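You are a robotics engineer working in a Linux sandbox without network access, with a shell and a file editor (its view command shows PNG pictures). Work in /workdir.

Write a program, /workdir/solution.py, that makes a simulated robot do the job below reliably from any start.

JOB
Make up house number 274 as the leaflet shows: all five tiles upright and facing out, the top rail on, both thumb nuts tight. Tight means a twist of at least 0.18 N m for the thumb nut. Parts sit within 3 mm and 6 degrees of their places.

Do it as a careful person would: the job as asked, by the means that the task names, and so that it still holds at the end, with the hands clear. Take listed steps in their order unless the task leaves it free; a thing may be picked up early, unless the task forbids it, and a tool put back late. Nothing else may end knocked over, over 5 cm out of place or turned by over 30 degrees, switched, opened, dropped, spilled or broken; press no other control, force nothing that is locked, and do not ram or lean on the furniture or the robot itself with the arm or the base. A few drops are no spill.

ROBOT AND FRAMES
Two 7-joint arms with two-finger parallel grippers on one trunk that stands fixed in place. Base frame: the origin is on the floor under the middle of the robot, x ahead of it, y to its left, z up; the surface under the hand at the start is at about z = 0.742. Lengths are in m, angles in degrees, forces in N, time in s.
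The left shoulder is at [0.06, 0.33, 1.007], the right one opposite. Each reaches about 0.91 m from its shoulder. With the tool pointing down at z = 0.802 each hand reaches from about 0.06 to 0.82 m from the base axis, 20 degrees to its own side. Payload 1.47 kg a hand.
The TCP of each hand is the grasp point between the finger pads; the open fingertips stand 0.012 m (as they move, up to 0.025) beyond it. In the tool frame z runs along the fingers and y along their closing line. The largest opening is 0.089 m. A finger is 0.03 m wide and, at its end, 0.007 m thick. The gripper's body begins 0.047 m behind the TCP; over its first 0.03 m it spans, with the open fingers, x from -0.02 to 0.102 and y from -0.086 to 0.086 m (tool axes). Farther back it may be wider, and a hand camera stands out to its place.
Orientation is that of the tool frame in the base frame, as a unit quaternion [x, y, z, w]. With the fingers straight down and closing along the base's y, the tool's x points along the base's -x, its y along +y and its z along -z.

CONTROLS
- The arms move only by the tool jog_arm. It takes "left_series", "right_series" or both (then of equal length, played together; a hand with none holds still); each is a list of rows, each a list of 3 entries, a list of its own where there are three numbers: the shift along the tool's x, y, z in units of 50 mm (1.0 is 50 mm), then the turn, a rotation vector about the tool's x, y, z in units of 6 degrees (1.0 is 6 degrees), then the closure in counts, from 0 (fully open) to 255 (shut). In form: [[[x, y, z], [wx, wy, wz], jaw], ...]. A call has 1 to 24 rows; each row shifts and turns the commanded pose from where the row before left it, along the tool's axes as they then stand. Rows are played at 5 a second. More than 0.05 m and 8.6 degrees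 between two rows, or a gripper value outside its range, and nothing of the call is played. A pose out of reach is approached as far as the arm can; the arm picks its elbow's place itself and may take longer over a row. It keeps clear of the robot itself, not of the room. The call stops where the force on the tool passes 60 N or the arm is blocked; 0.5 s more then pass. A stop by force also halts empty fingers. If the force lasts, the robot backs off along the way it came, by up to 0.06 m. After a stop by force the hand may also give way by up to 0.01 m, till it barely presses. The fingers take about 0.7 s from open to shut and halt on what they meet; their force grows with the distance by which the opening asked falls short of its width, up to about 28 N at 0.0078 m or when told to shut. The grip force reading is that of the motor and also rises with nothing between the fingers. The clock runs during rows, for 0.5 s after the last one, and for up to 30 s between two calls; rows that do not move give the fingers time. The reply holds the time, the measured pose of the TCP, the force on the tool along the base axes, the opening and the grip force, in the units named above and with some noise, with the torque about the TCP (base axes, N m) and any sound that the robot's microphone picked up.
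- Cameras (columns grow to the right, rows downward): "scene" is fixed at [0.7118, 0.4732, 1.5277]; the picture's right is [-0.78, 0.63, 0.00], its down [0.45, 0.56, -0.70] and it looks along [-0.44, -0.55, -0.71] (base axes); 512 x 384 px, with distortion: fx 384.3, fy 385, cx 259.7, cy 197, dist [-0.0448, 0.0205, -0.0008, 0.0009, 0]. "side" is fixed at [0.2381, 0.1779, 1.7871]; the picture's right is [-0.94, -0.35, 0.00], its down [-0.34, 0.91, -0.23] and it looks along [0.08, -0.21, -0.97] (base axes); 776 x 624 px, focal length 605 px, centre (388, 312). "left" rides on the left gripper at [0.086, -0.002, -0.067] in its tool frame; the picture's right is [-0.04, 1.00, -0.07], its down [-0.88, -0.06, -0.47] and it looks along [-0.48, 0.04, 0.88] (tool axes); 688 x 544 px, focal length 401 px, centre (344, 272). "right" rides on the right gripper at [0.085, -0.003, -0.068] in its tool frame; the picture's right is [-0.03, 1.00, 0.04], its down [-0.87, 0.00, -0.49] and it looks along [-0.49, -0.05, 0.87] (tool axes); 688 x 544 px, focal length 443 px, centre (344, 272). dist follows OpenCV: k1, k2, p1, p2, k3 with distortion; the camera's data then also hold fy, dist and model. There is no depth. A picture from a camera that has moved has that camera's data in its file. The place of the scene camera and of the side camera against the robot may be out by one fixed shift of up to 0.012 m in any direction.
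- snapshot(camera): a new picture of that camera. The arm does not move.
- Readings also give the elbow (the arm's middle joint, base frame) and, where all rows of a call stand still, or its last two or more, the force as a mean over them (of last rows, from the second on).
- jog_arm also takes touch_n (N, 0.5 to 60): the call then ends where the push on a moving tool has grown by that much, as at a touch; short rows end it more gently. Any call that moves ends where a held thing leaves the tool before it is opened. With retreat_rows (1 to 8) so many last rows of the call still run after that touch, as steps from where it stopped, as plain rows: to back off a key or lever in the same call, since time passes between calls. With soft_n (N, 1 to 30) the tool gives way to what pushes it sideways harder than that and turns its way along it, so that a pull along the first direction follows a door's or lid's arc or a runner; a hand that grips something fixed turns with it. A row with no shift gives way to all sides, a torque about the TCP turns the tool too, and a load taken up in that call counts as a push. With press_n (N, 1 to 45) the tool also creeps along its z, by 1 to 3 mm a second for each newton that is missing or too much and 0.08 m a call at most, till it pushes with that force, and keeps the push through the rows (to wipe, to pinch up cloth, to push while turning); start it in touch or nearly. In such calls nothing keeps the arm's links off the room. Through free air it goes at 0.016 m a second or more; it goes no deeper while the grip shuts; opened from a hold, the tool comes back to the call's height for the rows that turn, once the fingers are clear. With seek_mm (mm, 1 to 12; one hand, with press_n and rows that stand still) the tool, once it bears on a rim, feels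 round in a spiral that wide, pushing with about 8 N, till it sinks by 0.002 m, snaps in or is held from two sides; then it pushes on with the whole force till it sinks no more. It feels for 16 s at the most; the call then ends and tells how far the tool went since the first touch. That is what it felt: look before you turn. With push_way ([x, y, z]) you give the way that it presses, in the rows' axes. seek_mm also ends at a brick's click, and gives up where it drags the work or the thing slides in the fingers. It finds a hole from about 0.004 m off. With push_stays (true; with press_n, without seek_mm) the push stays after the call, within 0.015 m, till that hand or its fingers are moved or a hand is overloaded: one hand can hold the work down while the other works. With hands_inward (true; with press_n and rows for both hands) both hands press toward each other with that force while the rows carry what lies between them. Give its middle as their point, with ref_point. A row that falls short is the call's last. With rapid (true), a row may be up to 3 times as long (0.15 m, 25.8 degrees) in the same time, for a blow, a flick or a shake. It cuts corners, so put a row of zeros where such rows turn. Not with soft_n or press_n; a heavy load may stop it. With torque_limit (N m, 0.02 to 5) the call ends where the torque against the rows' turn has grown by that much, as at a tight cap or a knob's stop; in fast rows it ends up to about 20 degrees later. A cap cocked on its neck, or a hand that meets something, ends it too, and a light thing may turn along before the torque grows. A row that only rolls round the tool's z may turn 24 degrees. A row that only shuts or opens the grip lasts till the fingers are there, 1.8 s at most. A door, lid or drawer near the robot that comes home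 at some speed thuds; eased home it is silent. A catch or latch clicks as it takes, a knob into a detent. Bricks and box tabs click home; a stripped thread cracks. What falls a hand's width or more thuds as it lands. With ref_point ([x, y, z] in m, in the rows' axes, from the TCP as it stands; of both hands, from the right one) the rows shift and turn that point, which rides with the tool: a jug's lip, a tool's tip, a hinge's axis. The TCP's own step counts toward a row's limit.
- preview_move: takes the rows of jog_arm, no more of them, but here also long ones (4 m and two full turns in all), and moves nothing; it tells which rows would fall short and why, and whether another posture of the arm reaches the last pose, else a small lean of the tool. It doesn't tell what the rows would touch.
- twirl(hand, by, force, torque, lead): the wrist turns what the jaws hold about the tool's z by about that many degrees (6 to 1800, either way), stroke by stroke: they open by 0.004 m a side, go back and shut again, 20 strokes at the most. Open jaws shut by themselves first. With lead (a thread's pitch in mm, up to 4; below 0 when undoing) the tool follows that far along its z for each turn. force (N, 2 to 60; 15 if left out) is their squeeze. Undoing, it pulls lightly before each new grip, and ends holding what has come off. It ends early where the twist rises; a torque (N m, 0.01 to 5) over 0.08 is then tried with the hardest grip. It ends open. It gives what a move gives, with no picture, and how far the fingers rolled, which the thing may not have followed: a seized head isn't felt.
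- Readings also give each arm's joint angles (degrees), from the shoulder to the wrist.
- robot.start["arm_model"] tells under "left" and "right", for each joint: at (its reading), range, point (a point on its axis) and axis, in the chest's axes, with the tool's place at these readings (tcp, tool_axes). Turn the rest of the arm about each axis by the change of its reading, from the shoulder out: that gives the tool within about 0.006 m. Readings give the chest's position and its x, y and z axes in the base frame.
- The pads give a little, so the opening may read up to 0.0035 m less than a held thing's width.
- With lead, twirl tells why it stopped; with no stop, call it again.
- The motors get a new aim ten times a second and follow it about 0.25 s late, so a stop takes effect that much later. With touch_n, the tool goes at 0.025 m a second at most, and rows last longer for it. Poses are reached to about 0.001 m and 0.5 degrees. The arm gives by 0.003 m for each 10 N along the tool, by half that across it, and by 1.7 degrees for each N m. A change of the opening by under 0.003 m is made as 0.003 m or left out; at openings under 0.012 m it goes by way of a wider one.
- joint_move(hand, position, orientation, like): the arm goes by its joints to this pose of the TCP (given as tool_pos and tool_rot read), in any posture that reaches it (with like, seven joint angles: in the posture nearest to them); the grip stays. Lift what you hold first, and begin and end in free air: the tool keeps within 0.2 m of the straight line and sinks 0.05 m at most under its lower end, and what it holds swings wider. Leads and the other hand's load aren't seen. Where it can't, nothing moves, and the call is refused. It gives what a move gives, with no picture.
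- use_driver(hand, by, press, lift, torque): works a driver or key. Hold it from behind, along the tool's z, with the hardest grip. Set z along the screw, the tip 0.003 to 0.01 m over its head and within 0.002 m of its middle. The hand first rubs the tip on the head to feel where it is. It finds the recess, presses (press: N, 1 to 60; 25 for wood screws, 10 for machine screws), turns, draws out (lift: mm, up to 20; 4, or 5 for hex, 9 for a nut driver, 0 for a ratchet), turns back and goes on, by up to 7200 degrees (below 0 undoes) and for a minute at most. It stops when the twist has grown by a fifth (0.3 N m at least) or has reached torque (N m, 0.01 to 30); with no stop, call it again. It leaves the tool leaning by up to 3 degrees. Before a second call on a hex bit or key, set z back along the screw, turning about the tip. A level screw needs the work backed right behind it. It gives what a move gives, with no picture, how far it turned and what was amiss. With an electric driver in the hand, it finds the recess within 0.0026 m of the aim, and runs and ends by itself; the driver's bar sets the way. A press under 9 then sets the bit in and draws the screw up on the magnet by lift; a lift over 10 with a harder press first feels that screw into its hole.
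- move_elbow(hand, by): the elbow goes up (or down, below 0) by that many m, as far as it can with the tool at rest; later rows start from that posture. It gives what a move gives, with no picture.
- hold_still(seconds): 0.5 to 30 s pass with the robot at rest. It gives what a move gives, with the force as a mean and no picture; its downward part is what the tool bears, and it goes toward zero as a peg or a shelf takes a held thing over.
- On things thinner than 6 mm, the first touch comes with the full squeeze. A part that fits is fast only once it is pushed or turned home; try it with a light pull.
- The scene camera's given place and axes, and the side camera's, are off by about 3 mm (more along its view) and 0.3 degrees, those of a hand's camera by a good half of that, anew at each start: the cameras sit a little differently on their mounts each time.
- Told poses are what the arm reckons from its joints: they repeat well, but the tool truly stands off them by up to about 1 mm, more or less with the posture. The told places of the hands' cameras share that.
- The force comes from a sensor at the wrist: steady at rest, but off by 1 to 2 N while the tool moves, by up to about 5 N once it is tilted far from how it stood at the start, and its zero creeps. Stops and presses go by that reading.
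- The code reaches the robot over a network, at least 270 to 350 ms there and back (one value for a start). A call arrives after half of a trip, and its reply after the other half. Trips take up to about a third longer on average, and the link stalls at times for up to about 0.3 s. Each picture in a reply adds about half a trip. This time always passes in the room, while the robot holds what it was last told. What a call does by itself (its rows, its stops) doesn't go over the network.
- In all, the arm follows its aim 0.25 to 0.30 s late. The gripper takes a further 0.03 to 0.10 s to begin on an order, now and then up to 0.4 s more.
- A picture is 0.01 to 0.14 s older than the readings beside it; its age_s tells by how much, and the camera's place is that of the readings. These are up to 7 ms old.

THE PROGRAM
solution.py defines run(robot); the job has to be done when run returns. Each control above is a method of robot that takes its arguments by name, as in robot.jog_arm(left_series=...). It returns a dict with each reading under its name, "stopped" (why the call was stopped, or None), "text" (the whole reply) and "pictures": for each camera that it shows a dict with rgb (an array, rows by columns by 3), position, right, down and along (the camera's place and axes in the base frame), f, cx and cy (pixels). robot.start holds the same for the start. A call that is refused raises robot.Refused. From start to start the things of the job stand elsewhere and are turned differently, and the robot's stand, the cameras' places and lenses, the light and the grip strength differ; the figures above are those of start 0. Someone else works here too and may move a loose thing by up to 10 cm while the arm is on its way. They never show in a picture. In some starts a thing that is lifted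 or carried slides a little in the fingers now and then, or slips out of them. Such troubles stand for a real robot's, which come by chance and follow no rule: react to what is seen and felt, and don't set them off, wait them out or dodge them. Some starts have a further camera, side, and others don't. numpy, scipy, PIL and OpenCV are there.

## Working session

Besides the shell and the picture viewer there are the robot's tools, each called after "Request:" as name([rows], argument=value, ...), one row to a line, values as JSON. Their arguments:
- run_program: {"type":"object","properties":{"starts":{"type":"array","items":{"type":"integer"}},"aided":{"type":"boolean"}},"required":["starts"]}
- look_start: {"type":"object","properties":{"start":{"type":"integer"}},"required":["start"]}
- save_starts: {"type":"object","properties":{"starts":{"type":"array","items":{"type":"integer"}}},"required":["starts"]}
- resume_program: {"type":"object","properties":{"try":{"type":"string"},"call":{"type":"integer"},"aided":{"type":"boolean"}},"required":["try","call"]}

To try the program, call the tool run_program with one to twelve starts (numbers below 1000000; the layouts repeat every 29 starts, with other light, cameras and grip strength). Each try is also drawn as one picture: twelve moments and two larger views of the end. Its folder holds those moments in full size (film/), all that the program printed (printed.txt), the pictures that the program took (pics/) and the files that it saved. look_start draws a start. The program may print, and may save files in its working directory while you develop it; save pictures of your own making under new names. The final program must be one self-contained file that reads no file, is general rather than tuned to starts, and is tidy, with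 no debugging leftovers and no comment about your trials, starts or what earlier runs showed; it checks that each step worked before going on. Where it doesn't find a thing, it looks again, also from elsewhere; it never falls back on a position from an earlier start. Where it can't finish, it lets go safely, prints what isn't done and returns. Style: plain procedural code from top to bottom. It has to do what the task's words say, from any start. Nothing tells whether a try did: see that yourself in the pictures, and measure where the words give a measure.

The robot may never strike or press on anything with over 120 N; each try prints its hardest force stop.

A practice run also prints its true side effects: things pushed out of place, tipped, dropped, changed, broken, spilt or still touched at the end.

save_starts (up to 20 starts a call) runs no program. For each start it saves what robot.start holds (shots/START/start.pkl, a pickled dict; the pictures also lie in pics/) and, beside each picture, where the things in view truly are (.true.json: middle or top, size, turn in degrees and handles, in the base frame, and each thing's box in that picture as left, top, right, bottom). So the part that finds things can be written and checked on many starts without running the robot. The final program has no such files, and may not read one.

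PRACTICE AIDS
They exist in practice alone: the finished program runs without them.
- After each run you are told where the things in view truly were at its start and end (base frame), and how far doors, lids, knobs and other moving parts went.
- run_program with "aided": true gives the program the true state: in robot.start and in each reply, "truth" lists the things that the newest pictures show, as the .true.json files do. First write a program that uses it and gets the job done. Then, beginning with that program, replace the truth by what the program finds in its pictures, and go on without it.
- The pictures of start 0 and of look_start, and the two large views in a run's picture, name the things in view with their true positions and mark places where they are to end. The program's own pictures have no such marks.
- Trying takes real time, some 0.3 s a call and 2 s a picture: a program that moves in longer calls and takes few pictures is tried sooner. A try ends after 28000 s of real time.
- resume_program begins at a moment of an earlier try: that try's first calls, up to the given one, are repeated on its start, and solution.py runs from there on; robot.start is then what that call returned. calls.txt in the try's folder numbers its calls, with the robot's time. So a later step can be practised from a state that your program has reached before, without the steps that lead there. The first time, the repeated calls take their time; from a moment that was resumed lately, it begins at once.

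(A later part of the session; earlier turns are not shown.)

```bash
cd /workdir && cat parts/30_shapes.py parts/40_vision.py
```

```text
# ---------------------------------------------------------------- shapes of the parts

def inside(boxes, points, margin=0.0):
    low, high = boxes[:, :, 0] - margin, boxes[:, :, 1] + margin
    return ((points[:, None] > low) & (points[:, None] < high)).all(2).any(1)


def box_edges(boxes):
    """The real edges of joined boxes, each as rows of point, tangent and the two adjoining normals."""
    edges = []
    for box, axis, i, j in itertools.product(boxes, range(3), (0, 1), (0, 1)):
        along, a, b = np.roll(np.eye(3), -axis, 0)
        length = np.ptp(box[axis])
        steps = np.linspace(box[axis, 0] + MM, box[axis, 1] - MM, int(length / (1.5 * MM)) * (length > 4 * MM))
        points = steps[:, None] * along + a * box[:, i] + b * box[:, j]
        filled = sum(inside(boxes, points + 0.15 * MM * (p * a + q * b)) for p in (-1, 1) for q in (-1, 1))
        edges.append([(point, along, (2 * i - 1) * a, (2 * j - 1) * b) for point in points[filled == 1]])
        edges.append([(point, along, 0 * a, 0 * b) for point in points[filled == 3]])
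    return edges


def spokes(count):
    return np.array([turn_about(Z, 360 * k / count) @ X for k in range(count)])


def ring(x, z, radius, cap, wall):
    """Four arcs round an upright axis; cap and wall are the signs of the adjoining faces' normals."""
    return [[((x * X + z * Z + radius * spoke) * MM, np.cross(Z, spoke), cap * Z, spoke if wall else cap * Z)
             for spoke in arc] for arc in np.split(spokes(4 * int(radius) + 8), 4)]


def line(start, end):
    """An edge that shows from every side."""
    return [[(point * MM, unit(np.subtract(end, start)), Z, -Z)
             for point in np.linspace(start, end, int(norm(np.subtract(end, start))) + 4)]]


def as_boxes(spans):
    return np.sort(np.array(spans, float).reshape(-1, 3, 2)) * MM


def shape(spans, outlines=(), bulk=()):
    """spans: boxes in mm whose edges show; bulk: further boxes that only hide and obstruct."""
    boxes = as_boxes(spans)
    edges = box_edges(boxes) + list(outlines)
    return {"edges": np.array([row for edge in edges for row in edge]),
            "numbers": np.array([number for number, edge in enumerate(edges) for _ in edge]),
            "boxes": np.concatenate([boxes, as_boxes(bulk)])}


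def both_ends(*spans):
    return [(side * x0, side * x1, *rest) for x0, x1, *rest in spans for side in (-1, 1)]


# Sizes are nominal, in mm; the whole kit shares one scale, which is measured. x runs along a part,
# y from its front to its back. A tile's origin is its middle, any other part's the middle of its foot.
BAYS = (-112, -56, 0, 56, 112)
SLOTS = (-108, -36, 36, 108)
STUDS = (-150, 150)
BAY_FLOOR, BAY_RIM, POST_TOP, STUD_TOP = 24, 81.5, 104, 121.5
SLOT_FLOOR, SLOT_RIM = 7, 21

TILE = shape([(-24.85, 24.85, -4, 4, -39.85, 39.85)])
HOLDER = shape([(-144, 144, -27.9, 27.9, 0, 20.4)])
FRAME = shape([(-180, 180, -35, 35, 0, 11.4), *both_ends((140.4, 180, -35, 35, 11.4, 39.4)),
               (-142.3, 142.3, -8.7, 8.7, 11.4, 24.5), (-142.3, 142.3, 4.7, 7.4, 24.5, 81.3),
               (-142.3, 142.3, -7.3, -5.3, 24.5, 26.6),
               *both_ends((142.3, 157.8, -7.8, 7.8, 11.4, 103.8),
                          *[(x - 1.9, x + 1.9, -5.3, 4.7, 24.5, 81.3) for x in (28, 84, 140)],
                          *[(x - 4.9, x + 4.9, -7.3, -5.3, 26.6, 81.3) for x in (28, 84, 140)])],
              bulk=both_ends((147, 153, -3, 3, POST_TOP, STUD_TOP)))
RAIL = shape([(-160, 160, -10, 10, 4, 11.9)], ring(-150, 11.9, 3.55, 1, 0) + ring(150, 11.9, 3.55, 1, 0),
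             [(-140, 140, -9, 9, 0, 4), (-48, 48, -2.5, 2.5, 12, 37)])
NUT = shape([], ring(0, 12.8, 12.6, 1, 1) + ring(0, 0, 12.6, -1, 1) + ring(0, 12.8, 2.7, 1, 0),
            [(-8.8, 8.8, -8.8, 8.8, 0, 12.5)])
LEAFLET_LEAN = 30
LEAFLET = shape([(-210, 210, 0, 3, 0, 297)])
EASEL = shape([], bulk=[(-230, 230, -4, 30, -10, 315)])
FINGER = shape([], line((-14.7, 0.1, -26), (-14.7, 0.1, -5)) + line((-11, 0.1, -0.86), (11, 0.1, -0.86))
               + line((16, 7, -20), (16, 7, -4)) + line((14.93, 3.2, -1), (14.93, 6.4, -1)),
               [(-14.5, 14.5, 0.2, 6.8, -38, -1), (-9, 9, 7, 13, -38, -7), (-15, 15, 1, 20, -70, -38),
                (-9, 9, 10, 37, -70, -52), (-7, 7, 10, 51, -100, -63)])
PALM = shape([], bulk=[(-24, 32, -52, 52, -120, -46), (-46, 46, -55, 55, -300, -110),
                       (-60, -24, -20, 20, -120, -75), (68, 120, -26, 26, -105, -52), (30, 100, -22, 22, -135, -85)])
FOREARM = shape([], bulk=[(-350, 50, -65, 65, -55, 55)])
SLAB = shape([], bulk=[(-500, 1500, -1500, 1500, -100, 0)])


# ---------------------------------------------------------------- pictures

def camera_pose(picture):
    axes = np.column_stack([picture["right"], picture["down"], picture["along"]])
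    return pose(picture["position"], Rotation.from_matrix(axes).as_matrix())


def as_view(hand, picture, opening):
    return {"hand": hand, "rgb": np.asarray(picture["rgb"], np.uint8), "f": picture["f"], "opening": opening,
            "centre": np.array([picture["cx"], picture["cy"]]) - 0.5,
            "tool": camera_pose(picture) @ inverse(rig[hand]["mount"])}


def photo(hand):
    return as_view(hand, call("snapshot", camera=hand)["pictures"][hand], width(hand))


def mount(hand):
    return rig[hand]["mount"] @ rig[hand]["trim"]


def camera(view):
    return view["tool"] @ mount(view["hand"])


def project(view, points):
    local = apply(inverse(camera(view)), points)
    return view["centre"] + view["f"] * local[..., :2] / np.maximum(local[..., 2:], 1e-3)


def sample(image, pixels):
    pixels = np.clip(pixels, -9, 9999).astype(np.float32)
    return np.concatenate([cv2.remap(image, pixels[row:row + 30000], None, cv2.INTER_LINEAR, None, cv2.BORDER_REPLICATE)
                           for row in range(0, len(pixels), 30000)])


def in_picture(view, pixels, border=5):
    return ((pixels > border) & (pixels < np.array(view["rgb"].shape[1::-1]) - 1 - border)).all(-1)


def blurred(image, sigma):
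    return cv2.GaussianBlur(image, (0, 0), sigma)


def tones(view):
    """The picture with its dark tones spread, so that edges on black parts count too."""
    if "tones" not in view:
        view["tones"] = blurred(np.sqrt(view["rgb"].astype(np.float32) + 6), 0.7)
    return view["tones"]


def placement(body):
    """Takes the points of a body's shape into the base frame."""
    return body["pose"] @ np.diag([body.get("scale", world["scale"])] * 3 + [1])


def fingers(view):
    """Both fingers as they stand in a view; y points away from the grip and z ends at the tip."""
    place = np.array([0, view["opening"] / 2, tip_reach(view["opening"])])
    return [{"shape": FINGER, "scale": 1.0, "pose": view["tool"] @ pose(rotation=turn_about(Z, half)) @ pose(place)}
            for half in (0, 180)]


def hidden(points, eye, bodies):
    """Which points a body screens from the eye."""
    screened = np.zeros(len(points), bool)
    for body in bodies:
        to_body = np.linalg.inv(placement(body))
        start = apply(to_body, points).T.copy()
        rate = 1 / (apply(to_body, eye)[:, None] - start + 1e-12)
        for box in body["shape"]["boxes"]:
            low, high = (box[:, :1] + 0.1 * MM - start) * rate, (box[:, 1:] - 0.1 * MM - start) * rate
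            screened |= np.minimum(low, high).max(0, initial=0) < np.maximum(low, high).min(0, initial=1)
    return screened


def in_sight(view, points, bodies=()):
    return in_picture(view, project(view, points)) & ~hidden(points, camera(view)[:3, 3], [*bodies, *fingers(view)])


def edges_in_view(body, view, others=(), crowded=False):
    """Points of the shape on edges that the view shows, their normals in the picture and their edges' numbers."""
    eye = camera(view)[:3, 3]
    skip = int(np.clip(norm(body["pose"][:3, 3] - eye) / 0.12, 1, 3)) if len(body["shape"]["edges"]) > 600 else 1
    edges, numbers = body["shape"]["edges"][::skip], body["shape"]["numbers"][::skip]
    points = apply(placement(body), edges[:, 0])
    tangents, first, second = (edges[:, k] @ body["pose"][:3, :3].T for k in (1, 2, 3))
    sight = unit(eye - points)
    facing = ((first * sight).sum(1) >= 0).astype(int) + ((second * sight).sum(1) >= 0)
    keep = (facing > 0) & (np.abs((tangents * sight).sum(1)) < 0.97) & in_picture(view, project(view, points))
    keep[keep] = in_sight(view, points[keep], [body, *(item for item in others if item is not body)])
    pixels = project(view, points[keep])
    normals = unit(project(view, points[keep] + MM * tangents[keep]) - pixels)[:, ::-1] * [1, -1]
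    clear = np.ones(len(pixels), bool)
    if not crowded and len(pixels):
        i, j = cKDTree(pixels).query_pairs(4.5, output_type="ndarray").T
        apart = np.abs(((pixels[i] - pixels[j]) * normals[i]).sum(1))
        clash = (np.abs((normals[i] * normals[j]).sum(1)) > 0.995) & (apart > 0.4) & (apart < 3)
        clear[np.r_[i[clash], j[clash]]] = False
        clear |= facing[keep] == 1
    return edges[keep, 0][clear], normals[clear], numbers[keep][clear]


def nearest_edges(view, pixels, normals, radius):
    """How far along each normal the picture has an edge (pixels), and how clear it is (0 to 1)."""
    steps = np.arange(-radius - 1, radius + 1.01, 0.5)
    line = pixels[:, None] + steps[:, None] * normals[:, None]
    tangents = (normals[:, ::-1] * [1, -1])[:, None]
    profile = sum(sample(tones(view), line + k * tangents) for k in (-2, -1, 0, 1, 2)) / 5
    slope = norm(profile[:, 2:] - profile[:, :-2])
    before, middle, after = slope[:, :-2], slope[:, 1:-1], slope[:, 2:]
    merit = np.sqrt(middle) * np.exp(-0.5 * (steps[2:-2] / (0.8 * radius)) ** 2) * (middle >= before) * (middle > after)
    best = np.arange(len(pixels)), merit.argmax(1)
    before, middle, after = before[best], middle[best], after[best]
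    offsets = steps[2:-2][best[1]] + np.clip(0.25 * (before - after) / np.minimum(before - 2 * middle + after, -1e-6), -1, 1)
    return offsets, (merit[best] > 0) * middle ** 2 / (middle ** 2 + 0.3 ** 2)


# ---------------------------------------------------------------- fitting shapes to pictures

def spread(x, y, z, about_x, about_y, about_z):
    """Uncertainty along and about a body's own axes, from mm and degrees."""
    return np.maximum(np.r_[np.array([x, y, z]) * MM, np.radians([about_x, about_y, about_z])], 1e-7)


def nudge(change, pivot=np.zeros(3)):
    return pose(change[:3] + pivot, turn(change[3:6])) @ pose(-pivot)


def edge_field(view, sigma):
    """Blurred strength of the picture's edges by their doubled direction."""
    if sigma not in view:
        dx, dy = (cv2.Sobel(tones(view), cv2.CV_32F, k, 1 - k, scale=0.125) for k in (1, 0))
        xx, yy, xy = (dx * dx).sum(2), (dy * dy).sum(2), (dx * dy).sum(2)
        power = xx + yy + 1e-9
        field = np.dstack([xx - yy, 2 * xy]) / (power + 0.6 * np.sqrt(power))[..., None]
        view[sigma] = blurred(field, sigma) * max(1.0, sigma / 1.5)
    return view[sigma]


def search(body, views, sigmas, others=(), pivot=np.zeros(3), blurs=(6, 6, 3, 3, 1.5, 1.5, 0.6), count=300):
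    """Coarse fit: draws poses round the best ones so far, against ever sharper edges."""
    random = np.random.default_rng(0)
    start, mean, covariance = body["pose"], np.zeros(6), np.eye(6)
    for sigma in blurs:
        draws = mean + random.standard_normal((count, 6)) @ np.linalg.cholesky(covariance).T
        draws[0] = mean
        turns = turn(draws[:, 3:] * sigmas[3:]).transpose(0, 2, 1)
        total, used = np.zeros(count), 1
        for view in views:
            local, normals, _ = edges_in_view(body, view, others, crowded=True)
            if len(local) < 8:
                continue
            local, (nx, ny) = local[::len(local) // 400 + 1], normals[::len(local) // 400 + 1].T
            points = (local * body.get("scale", world["scale"]) - pivot) @ turns + pivot + (draws * sigmas)[:, None, :3]
            field = sample(edge_field(view, sigma), project(view, apply(start, points)))
            total += np.maximum(field[..., 0] * (nx * nx - ny * ny) + field[..., 1] * 2 * nx * ny, 0).sum(1)
            used += len(local)
        best = draws[np.argsort(0.001 * (draws ** 2) @ (sigmas > 1e-6) - total / used)[:count // 12]]
        mean = best[:3].mean(0)
        covariance = (best - mean).T @ (best - mean) / len(best) + 0.05 * covariance
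        body["pose"] = start @ nudge(mean * sigmas, pivot)


def edge_terms(body, view, seen, radius):
    """Offsets to the picture's edges, their weights, the points and the offsets' rates by those points.

    The points of one edge share its error in the model, so a long edge counts little more than a short one.
    """
    local, normals, numbers = seen
    points = apply(placement(body), local)
    offsets, clarity = nearest_edges(view, project(view, points), normals, radius)
    seen_at = apply(inverse(camera(view)), points)
    rates = np.c_[normals, -(normals * seen_at[:, :2]).sum(1) / seen_at[:, 2]] * view["f"] / seen_at[:, 2:]
    shared = 0.15 ** 2 + (0.12 * MM * view["f"] / seen_at[:, 2]) ** 2
    weights = clarity / (1 + offsets ** 2 / (shared + (0.3 * radius) ** 2))
    weights /= 0.6 + shared * np.bincount(numbers, weights)[numbers]
    return offsets, weights, points, rates @ camera(view)[:3, :3].T


def twist_rates(points, rates, frame):
    return np.c_[rates @ frame[:3, :3], np.cross(points - frame[:3, 3], rates) @ frame[:3, :3]]


def refine(body, views, sigmas, others=(), pivot=np.zeros(3), radii=(4, 2.5, 2), expected=None):
    """Fine fit by least squares on the edges, held to the expected pose where the pictures say little."""
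    anchor = (body["pose"] if expected is None else expected) @ pose(pivot)
    for radius in radii:
        sights = [(view, edges_in_view(body, view, others)) for view in views]
        for _ in range(3):
            centre = body["pose"] @ pose(pivot)
            moved = inverse(anchor) @ centre
            matrix, pull = np.diag(sigmas ** -2.0), -np.r_[moved[:3, 3], rotvec(moved[:3, :3])] / sigmas ** 2
            for view, seen in sights:
                if len(seen[0]):
                    offsets, weights, points, rates = edge_terms(body, view, seen, radius)
                    slopes = twist_rates(points, rates, centre)
                    matrix += slopes.T * weights @ slopes
                    pull += slopes.T @ (weights * offsets)
            body["pose"] = body["pose"] @ nudge(np.linalg.solve(matrix, pull), pivot)


def agreement(body, views, others=()):
    """How well the pictures bear out a body's edges, from 0 to 1."""
    total, count = 0.0, 0
    for view in views:
        local, normals, _ = edges_in_view(body, view, others)
        if len(local):
            offsets, clarity = nearest_edges(view, project(view, apply(placement(body), local)), normals, 3)
            total += (clarity * np.exp(-0.5 * (offsets / 1.2) ** 2)).sum()
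            count += len(local)
    return total / (count + 10)


def calibrate(bodies, views, radii=(5, 3, 2, 2)):
    """Fits the cameras' mounts, the parts' common scale and the table's height along with standing bodies.

    The fingers tie each camera to its tool; each view's own pose may give a little.
    """
    sigmas = np.r_[0.05, 0.01, np.tile(spread(2, 2, 4, 0.2, 0.2, 0.2), 2),
                   np.tile(spread(9, 9, 0.1, 0.03, 0.03, 5), len(bodies)),
                   np.tile(spread(0.3, 0.3, 0.3, 0.04, 0.04, 0.04), len(views))]
    slots = np.arange(2, len(sigmas)).reshape(-1, 6)
    total = np.zeros(len(sigmas))
    for hand, slot in zip(HANDS, slots):
        total[slot] = np.r_[rig[hand]["trim"][:3, 3], rotvec(rig[hand]["trim"][:3, :3])]
    views = [dict(view, tones=tones(view)) for view in views]
    for radius in radii:
        sights = [[edges_in_view(body, view, world["things"]) for body in bodies + fingers(view)] for view in views]
        for _ in range(3):
            matrix, pull = np.diag(sigmas ** -2.0), -total / sigmas ** 2
            for view, view_slot, sight in zip(views, slots[2 + len(bodies):], sights):
                for index, (body, seen) in enumerate(zip(bodies + fingers(view), sight)):
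                    if not len(seen[0]):
                        continue
                    offsets, weights, points, rates = edge_terms(body, view, seen, radius)
                    slopes, where = -twist_rates(points, rates, camera(view)), slots[HANDS.index(view["hand"])]
                    if index < len(bodies):
                        slopes = np.c_[slopes, ((points - body["pose"][:3, 3]) * rates).sum(1), rates[:, 2],
                                       twist_rates(points, rates, body["pose"]), -twist_rates(points, rates, view["tool"])]
                        where = np.r_[where, 0, 1, slots[2 + index], view_slot]
                    matrix[np.ix_(where, where)] += slopes.T * weights @ slopes
                    pull[where] += slopes.T @ (weights * offsets)
            step = np.linalg.solve(matrix, pull)
            total += step
            world["scale"] *= 1 + step[0]
            world["table"] += step[1]
            for hand, slot in zip(HANDS, slots):
                rig[hand]["trim"] = rig[hand]["trim"] @ nudge(step[slot])
            for body, slot in zip(bodies, slots[2:]):
                body["pose"] = shifted(body["pose"] @ nudge(step[slot]), step[1] * Z)
            for view, slot in zip(views, slots[2 + len(bodies):]):
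                view["tool"] = view["tool"] @ nudge(step[slot])


def trim_by_fingers(hand, views):
    """Shifts a camera's mount till both fingers stand where its pictures show them."""
    views = [view for view in views if view["hand"] == hand]
    for step, sigma in ((1.2 * MM, 3), (0.3 * MM, 1.5)):
        shifts = step * np.array(list(itertools.product(range(-6, 7), range(-6, 7), range(-10, 11))))
        total = -0.2 * (norm(shifts) / (3 * MM)) ** 2
        field = sum(edge_field(view, sigma) for view in views) / len(views)
        for finger in fingers(views[0]):
            local, normals, _ = edges_in_view(finger, views[0])
            points = apply(placement(finger), local) - (shifts @ camera(views[0])[:3, :3].T)[:, None]
            nx, ny = normals.T
            total += (sample(field, project(views[0], points)) * np.c_[nx * nx - ny * ny, 2 * nx * ny]).sum((1, 2))
        rig[hand]["trim"] = rig[hand]["trim"] @ pose(shifts[total.argmax()])
```

```bash
cd /workdir && cat parts/45_move.py parts/50_find.py parts/55_survey.py
```

```text
# ---------------------------------------------------------------- moving among the things

def everything(*but):
    return [body for body in world["things"] if not any(body is item for item in but)]


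def of_shape(outline):
    return [body for body in world["things"] if body["shape"] is outline]


def solids(bodies):
    """Middles and half axes of the bodies' boxes in the base frame."""
    placed = [(placement(body), body["shape"]["boxes"]) for body in bodies]
    return (np.concatenate([apply(matrix, boxes.mean(2)) for matrix, boxes in placed]),
            np.concatenate([np.diff(boxes) / 2 * matrix[:3, :3].T for matrix, boxes in placed]))


def clearance(movers, obstacles):
    """A lower bound, by separating axes, of the movers' distance from the obstacles and the table."""
    table = {"shape": SLAB, "pose": pose(world["table"] * Z)}
    (a, a_axes), (b, b_axes) = solids(movers), solids([table, *obstacles])
    i, j = np.nonzero((np.abs(a[:, None] - b) < np.abs(a_axes).sum(1)[:, None] + np.abs(b_axes).sum(1) + 0.04).all(2))
    both = np.concatenate([a_axes[i], b_axes[j]], 1)
    ways = unit(np.concatenate([both, np.cross(a_axes[i][:, :, None], b_axes[j][:, None]).reshape(-1, 9, 3)], 1))
    apart = np.abs(ways @ (a[i] - b[j])[..., None])[..., 0] - np.abs(ways @ both.transpose(0, 2, 1)).sum(2)
    return apart.max(1).min(initial=0.04)


def gripper(hand, target, opening):
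    joint = wrist(hand, target)
    forearm = pose(rig[hand]["shoulder"] + joint, turn_about(Z, heading(joint)))
    return fingers({"tool": target, "opening": opening}) + [{"shape": PALM, "scale": 1.0, "pose": target},
                                                            {"shape": FOREARM, "scale": 1.0, "pose": forearm}]


def room(hand, target):
    """The clearance that the hand, with what it holds, would have at the target."""
    held = rig[hand]["held"]
    load = [dict(held, pose=target @ inverse(tool(hand)) @ held["pose"])] if held else []
    return clearance(gripper(hand, target, max(width(hand), rig[hand]["opening"])) + load, everything(held))


def aloft(hand, target, level, back=0.0):
    """The target raised to a level, and drawn toward the shoulder by back or as far as the reach demands."""
    inward = -unit(wrist(hand, target) * (X + Y))
    target = shifted(target, (level - target[2, 3]) * Z + back * inward * (slack(hand, target) < 0.25))
    drawn = [shifted(target, step * inward) for step in np.arange(0, 0.3, 0.005)]
    return next((place for place in drawn if slack(hand, place) > 0.02), target)


def travel(hand, target):
    """Goes to the target by the lowest route that keeps clear of everything; tells whether it got there."""
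    ends = [(end, room(hand, end) - 2 * MM) for end in (tool(hand), target)]
    top = max(end[2, 3] for end, _ in ends)
    routes = [[]] + [[aloft(hand, end, top + rise, back) for end, _ in ends]
                     for rise in (0, 0.04, 0.08, 0.14, 0.2, 0.28) if top + rise < 1.25 for back in (0, 0.09)]
    best, most = None, -np.inf
    for route in routes:
        poses = path(hand, route + [target])
        spare = min(room(hand, step) - min(0.02, *(free + 0.25 * gap(step, end)[0] for end, free in ends))
                    for step in poses)
        if spare > most:
            best, most = poses, spare
        if spare > 0:
            break
    if most < -0.016 or follow(hand, best):
        return False
    raise_elbow(hand)
    return np.all(np.less(gap(tool(hand), target), (0.006, 2.5)))


def park(hand):
    side = 1 if hand == "left" else -1
    rest = pose(rig[hand]["shoulder"] + [0.22, side * 0.15, 0.11], pointing(side * 20))
    if gap(tool(hand), rest)[0] > 0.02:
        travel(hand, rest)


def viewpoints(hands, point, toward, distance):
    """Hands and free poses from which they see the point, as nearly as may be from that direction."""
    options = []
    leans = [(0, 0), (-15, 0), (20, 0), (40, 0), (60, 0), (25, 70), (25, -70)]
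    for hand, yaw, (lean, way), far in itertools.product(hands, range(-150, 151, 30), leans, (1, 1.3, 1.8)):
        outward = heading(point - rig[hand]["shoulder"])
        rotation = pointing(outward + yaw, lean, outward + way)
        ray = rotation @ mount(hand)[:3, :3] @ unit(Z - 0.15 * Y)
        target = pose(point - far * distance * ray - rotation @ mount(hand)[:3, 3], rotation)
        cost = (angle_between(-ray, toward) / 14) ** 2 + 5 * far + np.dot(gap(tool(hand), target), (2, 0.006))
        options.append((cost + strain(hand, target), hand, target))
    for cost, hand, target in sorted(options, key=lambda option: option[0]):
        if cost < np.inf and room(hand, target) > 0.025:
            yield hand, target


def look_at(point, toward, distance, hands=HANDS):
    for hand, target in itertools.islice(viewpoints(hands, point, toward, distance), 4):
        park(other(hand))
        if not rig[hand]["held"]:
            rig[hand]["opening"] = OPEN
        if travel(hand, target):
            return photo(hand)
    raise RuntimeError("no hand gets to a place from which it could see the parts")


# ---------------------------------------------------------------- finding the parts

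def warmth(view):
    """Wood, clay and brass against the grey room."""
    logs = np.log(blurred(view["rgb"].astype(np.float32), 1) + 8)
    ratio = logs[..., 0] - logs[..., 2]
    return np.clip((ratio - np.percentile(ratio, 35) - 0.1) / 0.4, 0, 2)


def darkness(view):
    """Narrow black things."""
    light = np.log(blurred(view["rgb"].astype(np.float32).mean(2), 1.5) + 4)
    size = int(view["f"] * 0.045 / (camera(view)[2, 3] - world["table"]))
    return np.clip(cv2.morphologyEx(light, cv2.MORPH_BLACKHAT, np.ones((size, size))) / 0.6, 0, 1) * (warmth(view) < 0.5)


def patches(views, feature, size, count, others=(), cell=0.003):
    """Poses on the table where an oblong (length, width, height in mm) stands out most by the feature."""
    length, width, height = np.array(size) * MM * world["scale"]
    grid = np.stack(np.meshgrid(np.arange(0.12, 1.08, cell), np.arange(-0.95, 0.65, cell), world["table"] + height,
                                indexing="ij"), -1)[:, :, 0]
    total, weight = np.zeros((2, *grid.shape[:2]), np.float32)
    for view in views:
        pixels = project(view, grid)
        seen = in_picture(view, pixels)
        seen[seen] = in_sight(view, grid[seen], others)
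        steep = seen * unit(camera(view)[:3, 3] - grid)[..., 2] ** 6
        total += steep * sample(feature(view), pixels)
        weight += steep
    plan = total / (weight + 0.02)
    reach = int(length / 2 / cell) + 8
    offsets = np.stack(np.meshgrid(*[np.arange(-reach, reach + 1) * cell] * 2, indexing="ij"), -1)
    yaws = np.arange(0, 180, 3 if length > 0.1 else 15)
    responses = []
    for yaw in yaws:
        beyond = np.abs(offsets @ turn_about(Z, yaw)[:2, :2]) - [length / 2, width / 2]
        core = beyond.max(2) <= 0
        rims = [(beyond[..., k] > 0.003) & (beyond[..., k] < 0.014) & (beyond[..., 1 - k] <= 0) for k in (0, 1)]
        responses.append(cv2.filter2D(plan, -1, core / core.sum() - sum(rim / rim.sum() for rim in rims) / 2))
    best, yaw_index = np.max(responses, 0), np.argmax(responses, 0)
    found = []
    for _ in range(count):
        if best.max() < 0.08:
            break
        at = np.unravel_index(best.argmax(), best.shape)
        found.append(pose(grid[at] - height * Z, turn_about(Z, yaws[yaw_index[at]])))
        best[(np.abs(apply(inverse(found[-1]), grid))[..., :2] < [0.7 * length, 0.7 * width + 0.005]).all(2)] = 0
    return found


def on_part(body, x, y, z):
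    """The pose at a nominal place (mm) of a body."""
    return body["pose"] @ pose(np.array([x, y, z]) * MM * world["scale"])


def half_turned(matrix):
    return matrix @ pose(rotation=turn_about(Z, 180))


def facing_robot(matrix):
    return matrix if matrix[:3, 1] @ matrix[:3, 3] > 0 else half_turned(matrix)


def fitted(outline, start, views, sigmas, **traits):
    body = {"shape": outline, "pose": start, **traits}
    views = [view for view in views if in_picture(view, project(view, start[:3, 3]), -40)]
    search(body, views, sigmas, everything())
    refine(body, views, sigmas, everything())
    body["fit"] = agreement(body, views, everything())
    return body


def find_frame(views):
    """Finds the stand with its frame, and from them the kit's scale and the table's height."""
    starts = patches(views, lambda view: np.minimum(2 * warmth(view) + darkness(view), 1), (360, 70, 15), 6)
    for scales in ((0.95, 1.0, 1.05), np.arange(0.91, 1.11, 0.024)):
        trials = [fitted(FRAME, facing_robot(start), views, spread(14, 10, 7, 0, 0, 3), scale=scale)
                  for start in starts for scale in scales]
        best = max(trials, key=lambda trial: trial["fit"])
        starts = [shifted(best["pose"], (TABLE - best["pose"][2, 3]) / 2 * Z)]
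    world["scale"], world["table"] = best["scale"], best["pose"][2, 3]
    world["frame"] = {"shape": FRAME, "pose": best["pose"]}
    world["things"] += [world["frame"]]
    calibrate(everything(), views, (8, 5, 3, 2))
    return agreement(world["frame"], views, everything()) > 0.55


def best_places(outline, views, feature, size, count):
    """Fits a shape to the likeliest patches on the table; the best fit comes first."""
    sigmas = spread(3 + size[0] / 30, 3 + size[1] / 8, 0, 0, 0, 3)
    trials = [fitted(outline, facing_robot(start), views, sigmas)
              for start in patches(views, feature, size, count, everything())
              if gap(start, world["frame"]["pose"])[0] < 0.7]
    found = []
    for body in sorted(trials, key=lambda trial: -trial["fit"]):
        if body["fit"] > 0.52 and all(gap(body["pose"], item["pose"])[0] > 0.015 for item in found + everything()):
            found.append(body)
    return found


def find_holders(views):
    return best_places(HOLDER, views, warmth, (288, 56, 20), 5)


def find_rails(views):
    return best_places(RAIL, views, darkness, (320, 20, 11), 3)


def find_nuts(views):
    return [body for body in best_places(NUT, views, warmth, (22, 22, 11), 8) if is_brass_ring(body, views)]


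def is_brass_ring(nut, views):
    """Whether the top is evenly yellow round a darker hole, in most pictures that show it."""
    spots = apply(placement(nut), (np.vstack([7.5 * spokes(24), 0 * Z]) + 12.8 * Z) * MM)
    votes = []
    for view in views:
        if in_sight(view, spots, everything()).all():
            logs = np.log(sample(view["rgb"], project(view, spots)[None])[0] + 8.0)
            red, green, blue = np.median(logs[:-1], 0)
            votes.append(green - blue > 0.2 and red > green - 0.1 and red - logs[-1, 0] > 0.1 and logs[:-1, 0].std() < 0.2)
    return 2 * sum(votes) >= max(len(votes), 1)


def find_leaflet(views):
    """Finds the leaflet that leans behind the frame, so that the hands can keep off it."""
    turns = [pose(rotation=turn_about(Z, yaw) @ turn_about(X, -LEAFLET_LEAN)) for yaw in range(-28, 29, 4)]
    places = np.array([on_part(world["frame"], x, y, 5) @ turned
                       for x in range(-280, 281, 20) for y in range(40, 360, 10) for turned in turns])
    points, tangents = LEAFLET["edges"][::25, 0], LEAFLET["edges"][::25, 1]
    total = np.zeros(len(places))
    for view in views:
        here, there = (project(view, p @ places[:, :3, :3].transpose(0, 2, 1) + places[:, None, :3, 3])
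                       for p in (points, points + MM * tangents))
        tx, ty = np.moveaxis(unit(there - here), -1, 0)
        field = sample(edge_field(view, 6), here)
        total += ((field[..., 0] * (ty * ty - tx * tx) - field[..., 1] * 2 * tx * ty) * in_picture(view, here)).sum(1)
    trials = [fitted(LEAFLET, places[total.argmax()], views, spread(20, 8, 1, 1, 0, 2), scale=scale)
              for scale in (0.92, 0.96, 1.0, 1.04, 1.08)]
    return dict(max(trials, key=lambda body: body["fit"]), shape=EASEL)


def overview(shift):
    """Pictures of the whole work area from high above, by each hand in turn."""
    stations = {"right": [(0.48, -0.22, 22), (0.70, -0.18, 29), (0.65, -0.48, 29), (0.48, -0.58, 22)],
                "left": [(0.48, 0.02, 22), (0.69, 0.03, 29), (0.69, 0.28, 29), (0.48, 0.28, 22)]}
    views = []
    for hand, places in stations.items():
        park(other(hand))
        rig[hand]["opening"] = OPEN
        for x, y, lean in places:
            rotation = pointing(0, lean)
            travel(hand, pose(np.array([x, y, 1.23]) + shift - rotation @ mount(hand)[:3, 3], rotation))
            views.append(photo(hand))
    return views


def survey():
    """Finds every part of the kit; if one is missing, it looks again from other places."""
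    views = [as_view(hand, rig["robot"].start["pictures"][hand], width(hand)) for hand in HANDS]
    for hand in HANDS:
        glide(hand, aloft(hand, tool(hand), 1.12, 0.05), 0.04)
    for shift in OVERVIEW_SHIFTS:
        views += overview(shift)
        world.update(scale=1.0, table=TABLE, things=[])
        for hand in HANDS:
            trim_by_fingers(hand, views)
        if not find_frame(views):
            continue
        world["things"] += [find_leaflet(views)]
        world["things"] += find_holders(views)[:2]
        world["things"] += [{"shape": TILE, "pose": on_part(holder, x, 0, SLOT_FLOOR + 40), "holder": holder}
                            for holder in of_shape(HOLDER) for x in SLOTS]
        world["things"] += find_rails(views)[:1]
        world["things"] += find_nuts(views)[:2]
        if [len(of_shape(outline)) for outline in (HOLDER, RAIL, NUT)] == [2, 1, 2]:
            return views
    raise RuntimeError("the frame, the two holders, the rail and the two nuts were not all found")
```

```bash
cd /workdir && cat parts/57_read.py parts/60_handle.py parts/70_job.py
```

```text
# ---------------------------------------------------------------- reading the tiles

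FACES = ("sprig", "1", "2", "4", "5", "7", "9")
# The ink on the middle of each face, in cells of 3 mm.
GLYPHS = """
............ ............ ............ ............ ............ ............ ............
............ ............ ............ ............ ............ ............ ............
.....+#-.... ............ ............ ............ ............ ............ ............
..-++##++-.. .....-++.... ..-+++#+-... .......+#-.. ...++++++... ..-+++++++-. ...-++++-...
..+####+##.. ...-+##+.... ..-+..-##-.. ......+##-.. ...######... ..-#######.. ..-##..##...
..+######+.. ...--+#+.... ..-+...+#+.. .....-+##-.. ...+........ ..-+....++.. ..+#+..+#+..
..-######+.. .....+#+.... .......+#+.. .....+-##-.. ...+........ ..--....#-.. ..##+..+#+..
..+#+#####.. .....+#+.... .......##+.. ....-+.##-.. ...+........ .......++... ..##+..+##..
..-++####+.. .....+#+.... ......-##-.. ...-+..##-.. ...#++++-... .......#-... ..+#+..-##..
....-##+.... .....+#+.... ......+#-... ...+-..##-.. ...-..-##-.. ......+#.... ..-##+-+##..
.....-+..... .....+#+.... .....+#-.... ..-+...##-.. .......+#+.. ......#+.... ....-+-+##..
.--...-...-- .....+#+.... ....++...... ..##+++###-. .......-##.. .....+#-.... .......+#+..
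.++-..-.-++. .....+#+.... ...++....... ..+++++##+-. ..-....-##.. ....-#+..... ..--...+#+..
.-++-.-.++-. .....+#+.... ..-#++++++.. .......##-.. ..+-...+#+.. ....+#-..... ..+-..-##...
..-++.--++.. ...--##+--.. ..+#######.. .......##-.. ..++--+#+... ....#+...... ..-#--+#-...
...++--++-.. ...-------.. ............ ............ ..------.... ....--...... ...----.....
....----.... ............ ............ ............ ............ ............ ............
...----....- ............ ...--......- ...--....... ............ ...--....... ............
""".split()


def face_seen(matrix, views, others):
    """The likeness and name of the glyph that best matches the front of a tile at that pose."""
    grid = np.stack(np.meshgrid(np.arange(-21.5, 22), -4.2, np.arange(33.5, -27, -1)), -1)[0].transpose(1, 0, 2)
    spots = apply(matrix, grid * MM * world["scale"])
    best = (0.0, "")
    for view in views:
        slant = unit(matrix[:3, 3] - camera(view)[:3, 3]) @ matrix[:3, 1]
        if slant > 0.25 and in_sight(view, spots[6:-6:6, 6:-6:6].reshape(-1, 3), others).mean() > 0.9:
            patch = blurred(sample(tones(view), project(view, spots))[..., 1], 1.2)
            patch /= np.percentile(patch, 88, axis=1, keepdims=True)
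            for index, name in enumerate(FACES):
                glyph = np.float32([["#+-.".index(cell) for cell in row] for row in GLYPHS[index::len(FACES)]])
                likeness = cv2.matchTemplate(patch, cv2.resize(glyph, None, fx=3, fy=3), cv2.TM_CCOEFF_NORMED).max()
                best = max(best, (float(likeness), name))
    return best


def read_tile(tile, views):
    """Names a tile's face if a picture shows it clearly, and turns its pose so that the face is its front."""
    sides = [(*face_seen(matrix, views, everything(tile)), matrix) for matrix in (tile["pose"], half_turned(tile["pose"]))]
    likeness, name, matrix = max(sides, key=lambda side: side[0])
    if likeness > 0.8:
        tile.update(face=name, pose=matrix)


def read_tiles(views):
    """Looks at both sides of the holders till the five tiles of the number are known."""
    tiles = of_shape(TILE)
    looks = [(holder, 50, side, 0.3) for holder in of_shape(HOLDER) for side in (1, -1)]
    for body, height, side, distance in looks + [(tile, 0, side, 0.2) for tile in tiles for side in (1, -1)]:
        unread = [tile for tile in tiles if "face" not in tile and (body is tile or body is tile["holder"])]
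        if not unread:
            continue
        holder = unread[0]["holder"]
        for _ in range(2):
            view = look_at(on_part(body, 0, 0, height)[:3, 3], unit(side * body["pose"][:3, 1] + Z), distance)
            if still_there(holder, [view]):
                break
            find_again(holder)
        views.append(view)
        for tile in unread:
            read_tile(tile, views)
        faces = [tile.get("face") for tile in tiles]
        if all(faces.count(face) >= NUMBER.count(face) for face in NUMBER):
            return
    raise RuntimeError("the five tiles of the number were not all recognised")


# ---------------------------------------------------------------- choosing a hold

def grip(low, yaw, lean, across, spare, cost=0.0, cant=0):
    """A way to hold a part: the tool's pose in the part's axes, the fingers' lowest corner at the height low.

    across is the part's width between the pads and spare what they open beyond it; all lengths in mm.
    """
    across *= MM * world["scale"]
    slant = np.radians(lean)
    tip = np.array([11 * np.sin(2 * slant), 0, low * world["scale"] + 15 * abs(np.sin(slant))]) * MM
    hold = pose(rotation=turn_about(Z, yaw)) @ pose(tip, turn_about(X, cant) @ pointing(0, lean)) @ pose(-tip_reach(across) * Z)
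    return {"hold": hold, "width": across, "opening": across + spare * MM, "cost": cost + (lean / 28) ** 2 + (cant / 2.5) ** 2}


def grips(body):
    if body["shape"] is TILE:
        return [grip(low, yaw + half, lean, across, spare, cost) for half in (0, 180) for lean in range(-60, 61, 10)
                for low, yaw, across, spare, cost in ((21, 0, 8, 18, 0), (24, 90, 50, 8, 2))]
    if body["shape"] is RAIL:
        return [grip(2.5, 0, lean, 20, 9, cant=cant) for lean in range(-40, 41, 10) for cant in range(-12, 13, 3)]
    return [grip(2, 0, lean, 24.6, 12) for lean in range(-20, 61, 10)]


def alike(body, matrix):
    """All poses in which the part is the same as in this one."""
    step = 15 if body["shape"] is NUT else 180 if body["shape"] is RAIL else 360
    return [matrix @ pose(rotation=turn_about(Z, yaw)) for yaw in range(0, 360, step)]


def fits(hand, target, opening, body):
    """Whether the gripper has room at the target, apart from the body that it is to hold."""
    parts = gripper(hand, target, opening)
    return clearance(parts[:2], everything(body)) > 1.5 * MM and clearance(parts[2:], everything(body)) > 6 * MM


def easiest(hand, body, way, places, opening, drops=(0,)):
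    """Of the places, the one at which the hand holds the body most easily: cost, place, height of letting go."""
    rises = (0, 0.03, 0.09 if len(drops) > 1 else 0.035)
    costs = [max(strain(hand, shifted(place @ way["hold"], rise * Z)) for rise in rises[::2]) for place in places]
    for index in np.argsort(costs)[:np.isfinite(costs).sum()]:
        for drop in drops:
            if all(fits(hand, shifted(places[index] @ way["hold"], max(rise, drop) * Z), opening, body) for rise in rises):
                return costs[index] + 60 * drop, places[index], drop
    return np.inf, None, 0


def plan(body, start, goals):
    """The easiest way to take a body from the pose start to one of the goals in a single hold."""
    best = {"cost": np.inf}
    drops = np.arange(0, 0.041, 0.004) if body["shape"] is TILE else (0,)
    ends = [place for goal in goals for place in alike(body, goal)]
    for way, hand in itertools.product(sorted(grips(body), key=lambda way: way["cost"]), HANDS):
        if way["cost"] < best["cost"]:
            taking, place, _ = easiest(hand, body, way, alike(body, start), way["opening"])
            if way["cost"] + taking < best["cost"]:
                leaving, goal, drop = easiest(hand, body, way, ends, way["width"] + 5 * MM, drops)
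                if way["cost"] + taking + leaving < best["cost"]:
                    best = dict(way, cost=way["cost"] + taking + leaving, hand=hand, start=place, goal=goal, drop=drop)
    return best


# ---------------------------------------------------------------- handling a part

def still_there(body, views):
    """Refits a resting body to new pictures; False if they don't show it about where it was."""
    sigmas = spread(2, 2, 0.5, 1, 0, 1.5) if body["shape"] is TILE else spread(2, 2, 0.4, 0, 0, 0.7)
    trial = dict(body)
    search(trial, views, sigmas, everything(body), blurs=(3, 3, 1.5, 0.6))
    refine(trial, views, sigmas, everything(body), radii=(6, 4, 3), expected=body["pose"])
    body["fit"] = agreement(trial, views, everything(body))
    if body["fit"] > 0.4:
        move_with_tiles(body, trial["pose"])
    return body["fit"] > 0.4


def move_with_tiles(body, matrix):
    for tile in of_shape(TILE):
        if tile["holder"] is body:
            tile["pose"] = matrix @ inverse(body["pose"]) @ tile["pose"]
    body["pose"] = matrix


def find_again(body):
    raise RuntimeError("a part is lost")


def holds(move):
    return -4.5 * MM < width(move["hand"]) - move["width"] < 3 * MM


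def let_go(hand):
    rig[hand]["held"] = None
    set_jaws(hand, max(width(hand) + 7 * MM, 14 * MM))


def take(body, move):
    """Takes hold of the body as the move says and lifts it; tells whether the hand has it."""
    hand = move["hand"]
    body["pose"] = move["start"]
    park(other(hand))
    rig[hand]["opening"] = move["opening"]
    above = body["pose"] @ move["hold"]
    if not travel(hand, aloft(hand, above, above[2, 3] + 0.05)):
        return False
    for rise in (0.025, 0):
        if not still_there(body, [photo(hand)]) or glide(hand, shifted(body["pose"] @ move["hold"], rise * Z), 0.005, touch_n=6):
            return False
    if not still_there(body, [photo(hand)]):
        return False
    settle(hand, body["pose"] @ move["hold"], within=0.7 * MM)
    set_jaws(hand, 0)
    if not holds(move):
        return False
    rig[hand]["held"], body["holder"] = body, None
    glide(hand, shifted(tool(hand), 0.035 * Z), 0.009)
    return holds(move)


def see_in_hand(body, move, view):
    """Refits a held body; between the pads it can only slide and pivot."""
    closing = np.round(np.abs(move["hold"][:3, 1]))
    sigmas = spread(*(2.5 - 2.2 * closing), *(0.3 + 2.2 * closing))
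    pivot = apply(move["hold"], (tip_reach(move["width"]) - 8 * MM) * Z)
    expected = body["pose"]
    search(body, [view], sigmas, everything(body), pivot)
    refine(body, [view], sigmas / 3, everything(body), pivot, (6, 4, 3), expected)
    body["fit"] = agreement(body, [view], everything(body))
    return body["fit"] > 0.35


def see_frame(views):
    frame = world["frame"]
    refine(frame, views, spread(1, 1, 0.2, 0, 0, 0.05), everything())
    return agreement(frame, views, everything())


def line_up(body, move, rise, spots, **options):
    """Looks at the held body and the frame, and brings the body straight above its place."""
    hand = move["hand"]
    view = photo(hand)
    seen = see_in_hand(body, move, view)
    seat = inverse(world["frame"]["pose"]) @ move["goal"]
    see_frame([view])
    move["goal"] = world["frame"]["pose"] @ seat
    hold = inverse(body["pose"]) @ tool(hand)
    settle(hand, shifted(move["goal"] @ hold, rise * Z), apply(inverse(hold), np.array(spots) * MM * world["scale"]), **options)
    return seen and holds(move)


def sink(body, move, rise, stride, touch):
    """Lowers the held body till it is rise above its place or touches; returns how high it is then."""
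    hand = move["hand"]
    glide(hand, shifted(tool(hand), (move["goal"][2, 3] + rise - body["pose"][2, 3]) * Z), stride, touch_n=touch)
    return body["pose"][2, 3] - move["goal"][2, 3]


# ---------------------------------------------------------------- the steps of the leaflet

def insert_tile(tile, move):
    hand = move["hand"]
    rim = (BAY_RIM - BAY_FLOOR) * MM * world["scale"]
    corners = [(-25, 0, -40), (25, 0, -40)]
    if not travel(hand, shifted(move["goal"] @ move["hold"], (rim + 0.035) * Z)):
        return False
    line_up(tile, move, rim + 0.008, corners, tries=1)
    for attempt in range(3):
        line_up(tile, move, rim + 0.004, corners)
        if sink(tile, move, rim - 0.01, 0.002, 4) < rim - 0.007:
            sink(tile, move, move["drop"], 0.005, 6)
            let_go(hand)
            tile["pose"] = move["goal"]
            lift(hand, 0.045)
            photo(hand)
            return True
        lift(hand, 0.008)
    return False


def lay_rail(rail, move):
    hand = move["hand"]
    tips = (STUD_TOP - POST_TOP) * MM * world["scale"]
    holes = [(x, 0, 4) for x in STUDS]
    if not travel(hand, shifted(move["goal"] @ move["hold"], (tips + 0.018) * Z)):
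        return False
    line_up(rail, move, tips + 0.008, holes, tries=1)
    for attempt in range(3):
        line_up(rail, move, tips + 0.004, holes, within=0.4 * MM, tries=8)
        if sink(rail, move, -0.001, 0.0015, 5) < 0.004:
            let_go(hand)
            rail["pose"] = move["goal"]
            lift(hand, 0.05)
            photo(hand)
            return True
        lift(hand, 0.008)
    return False
```

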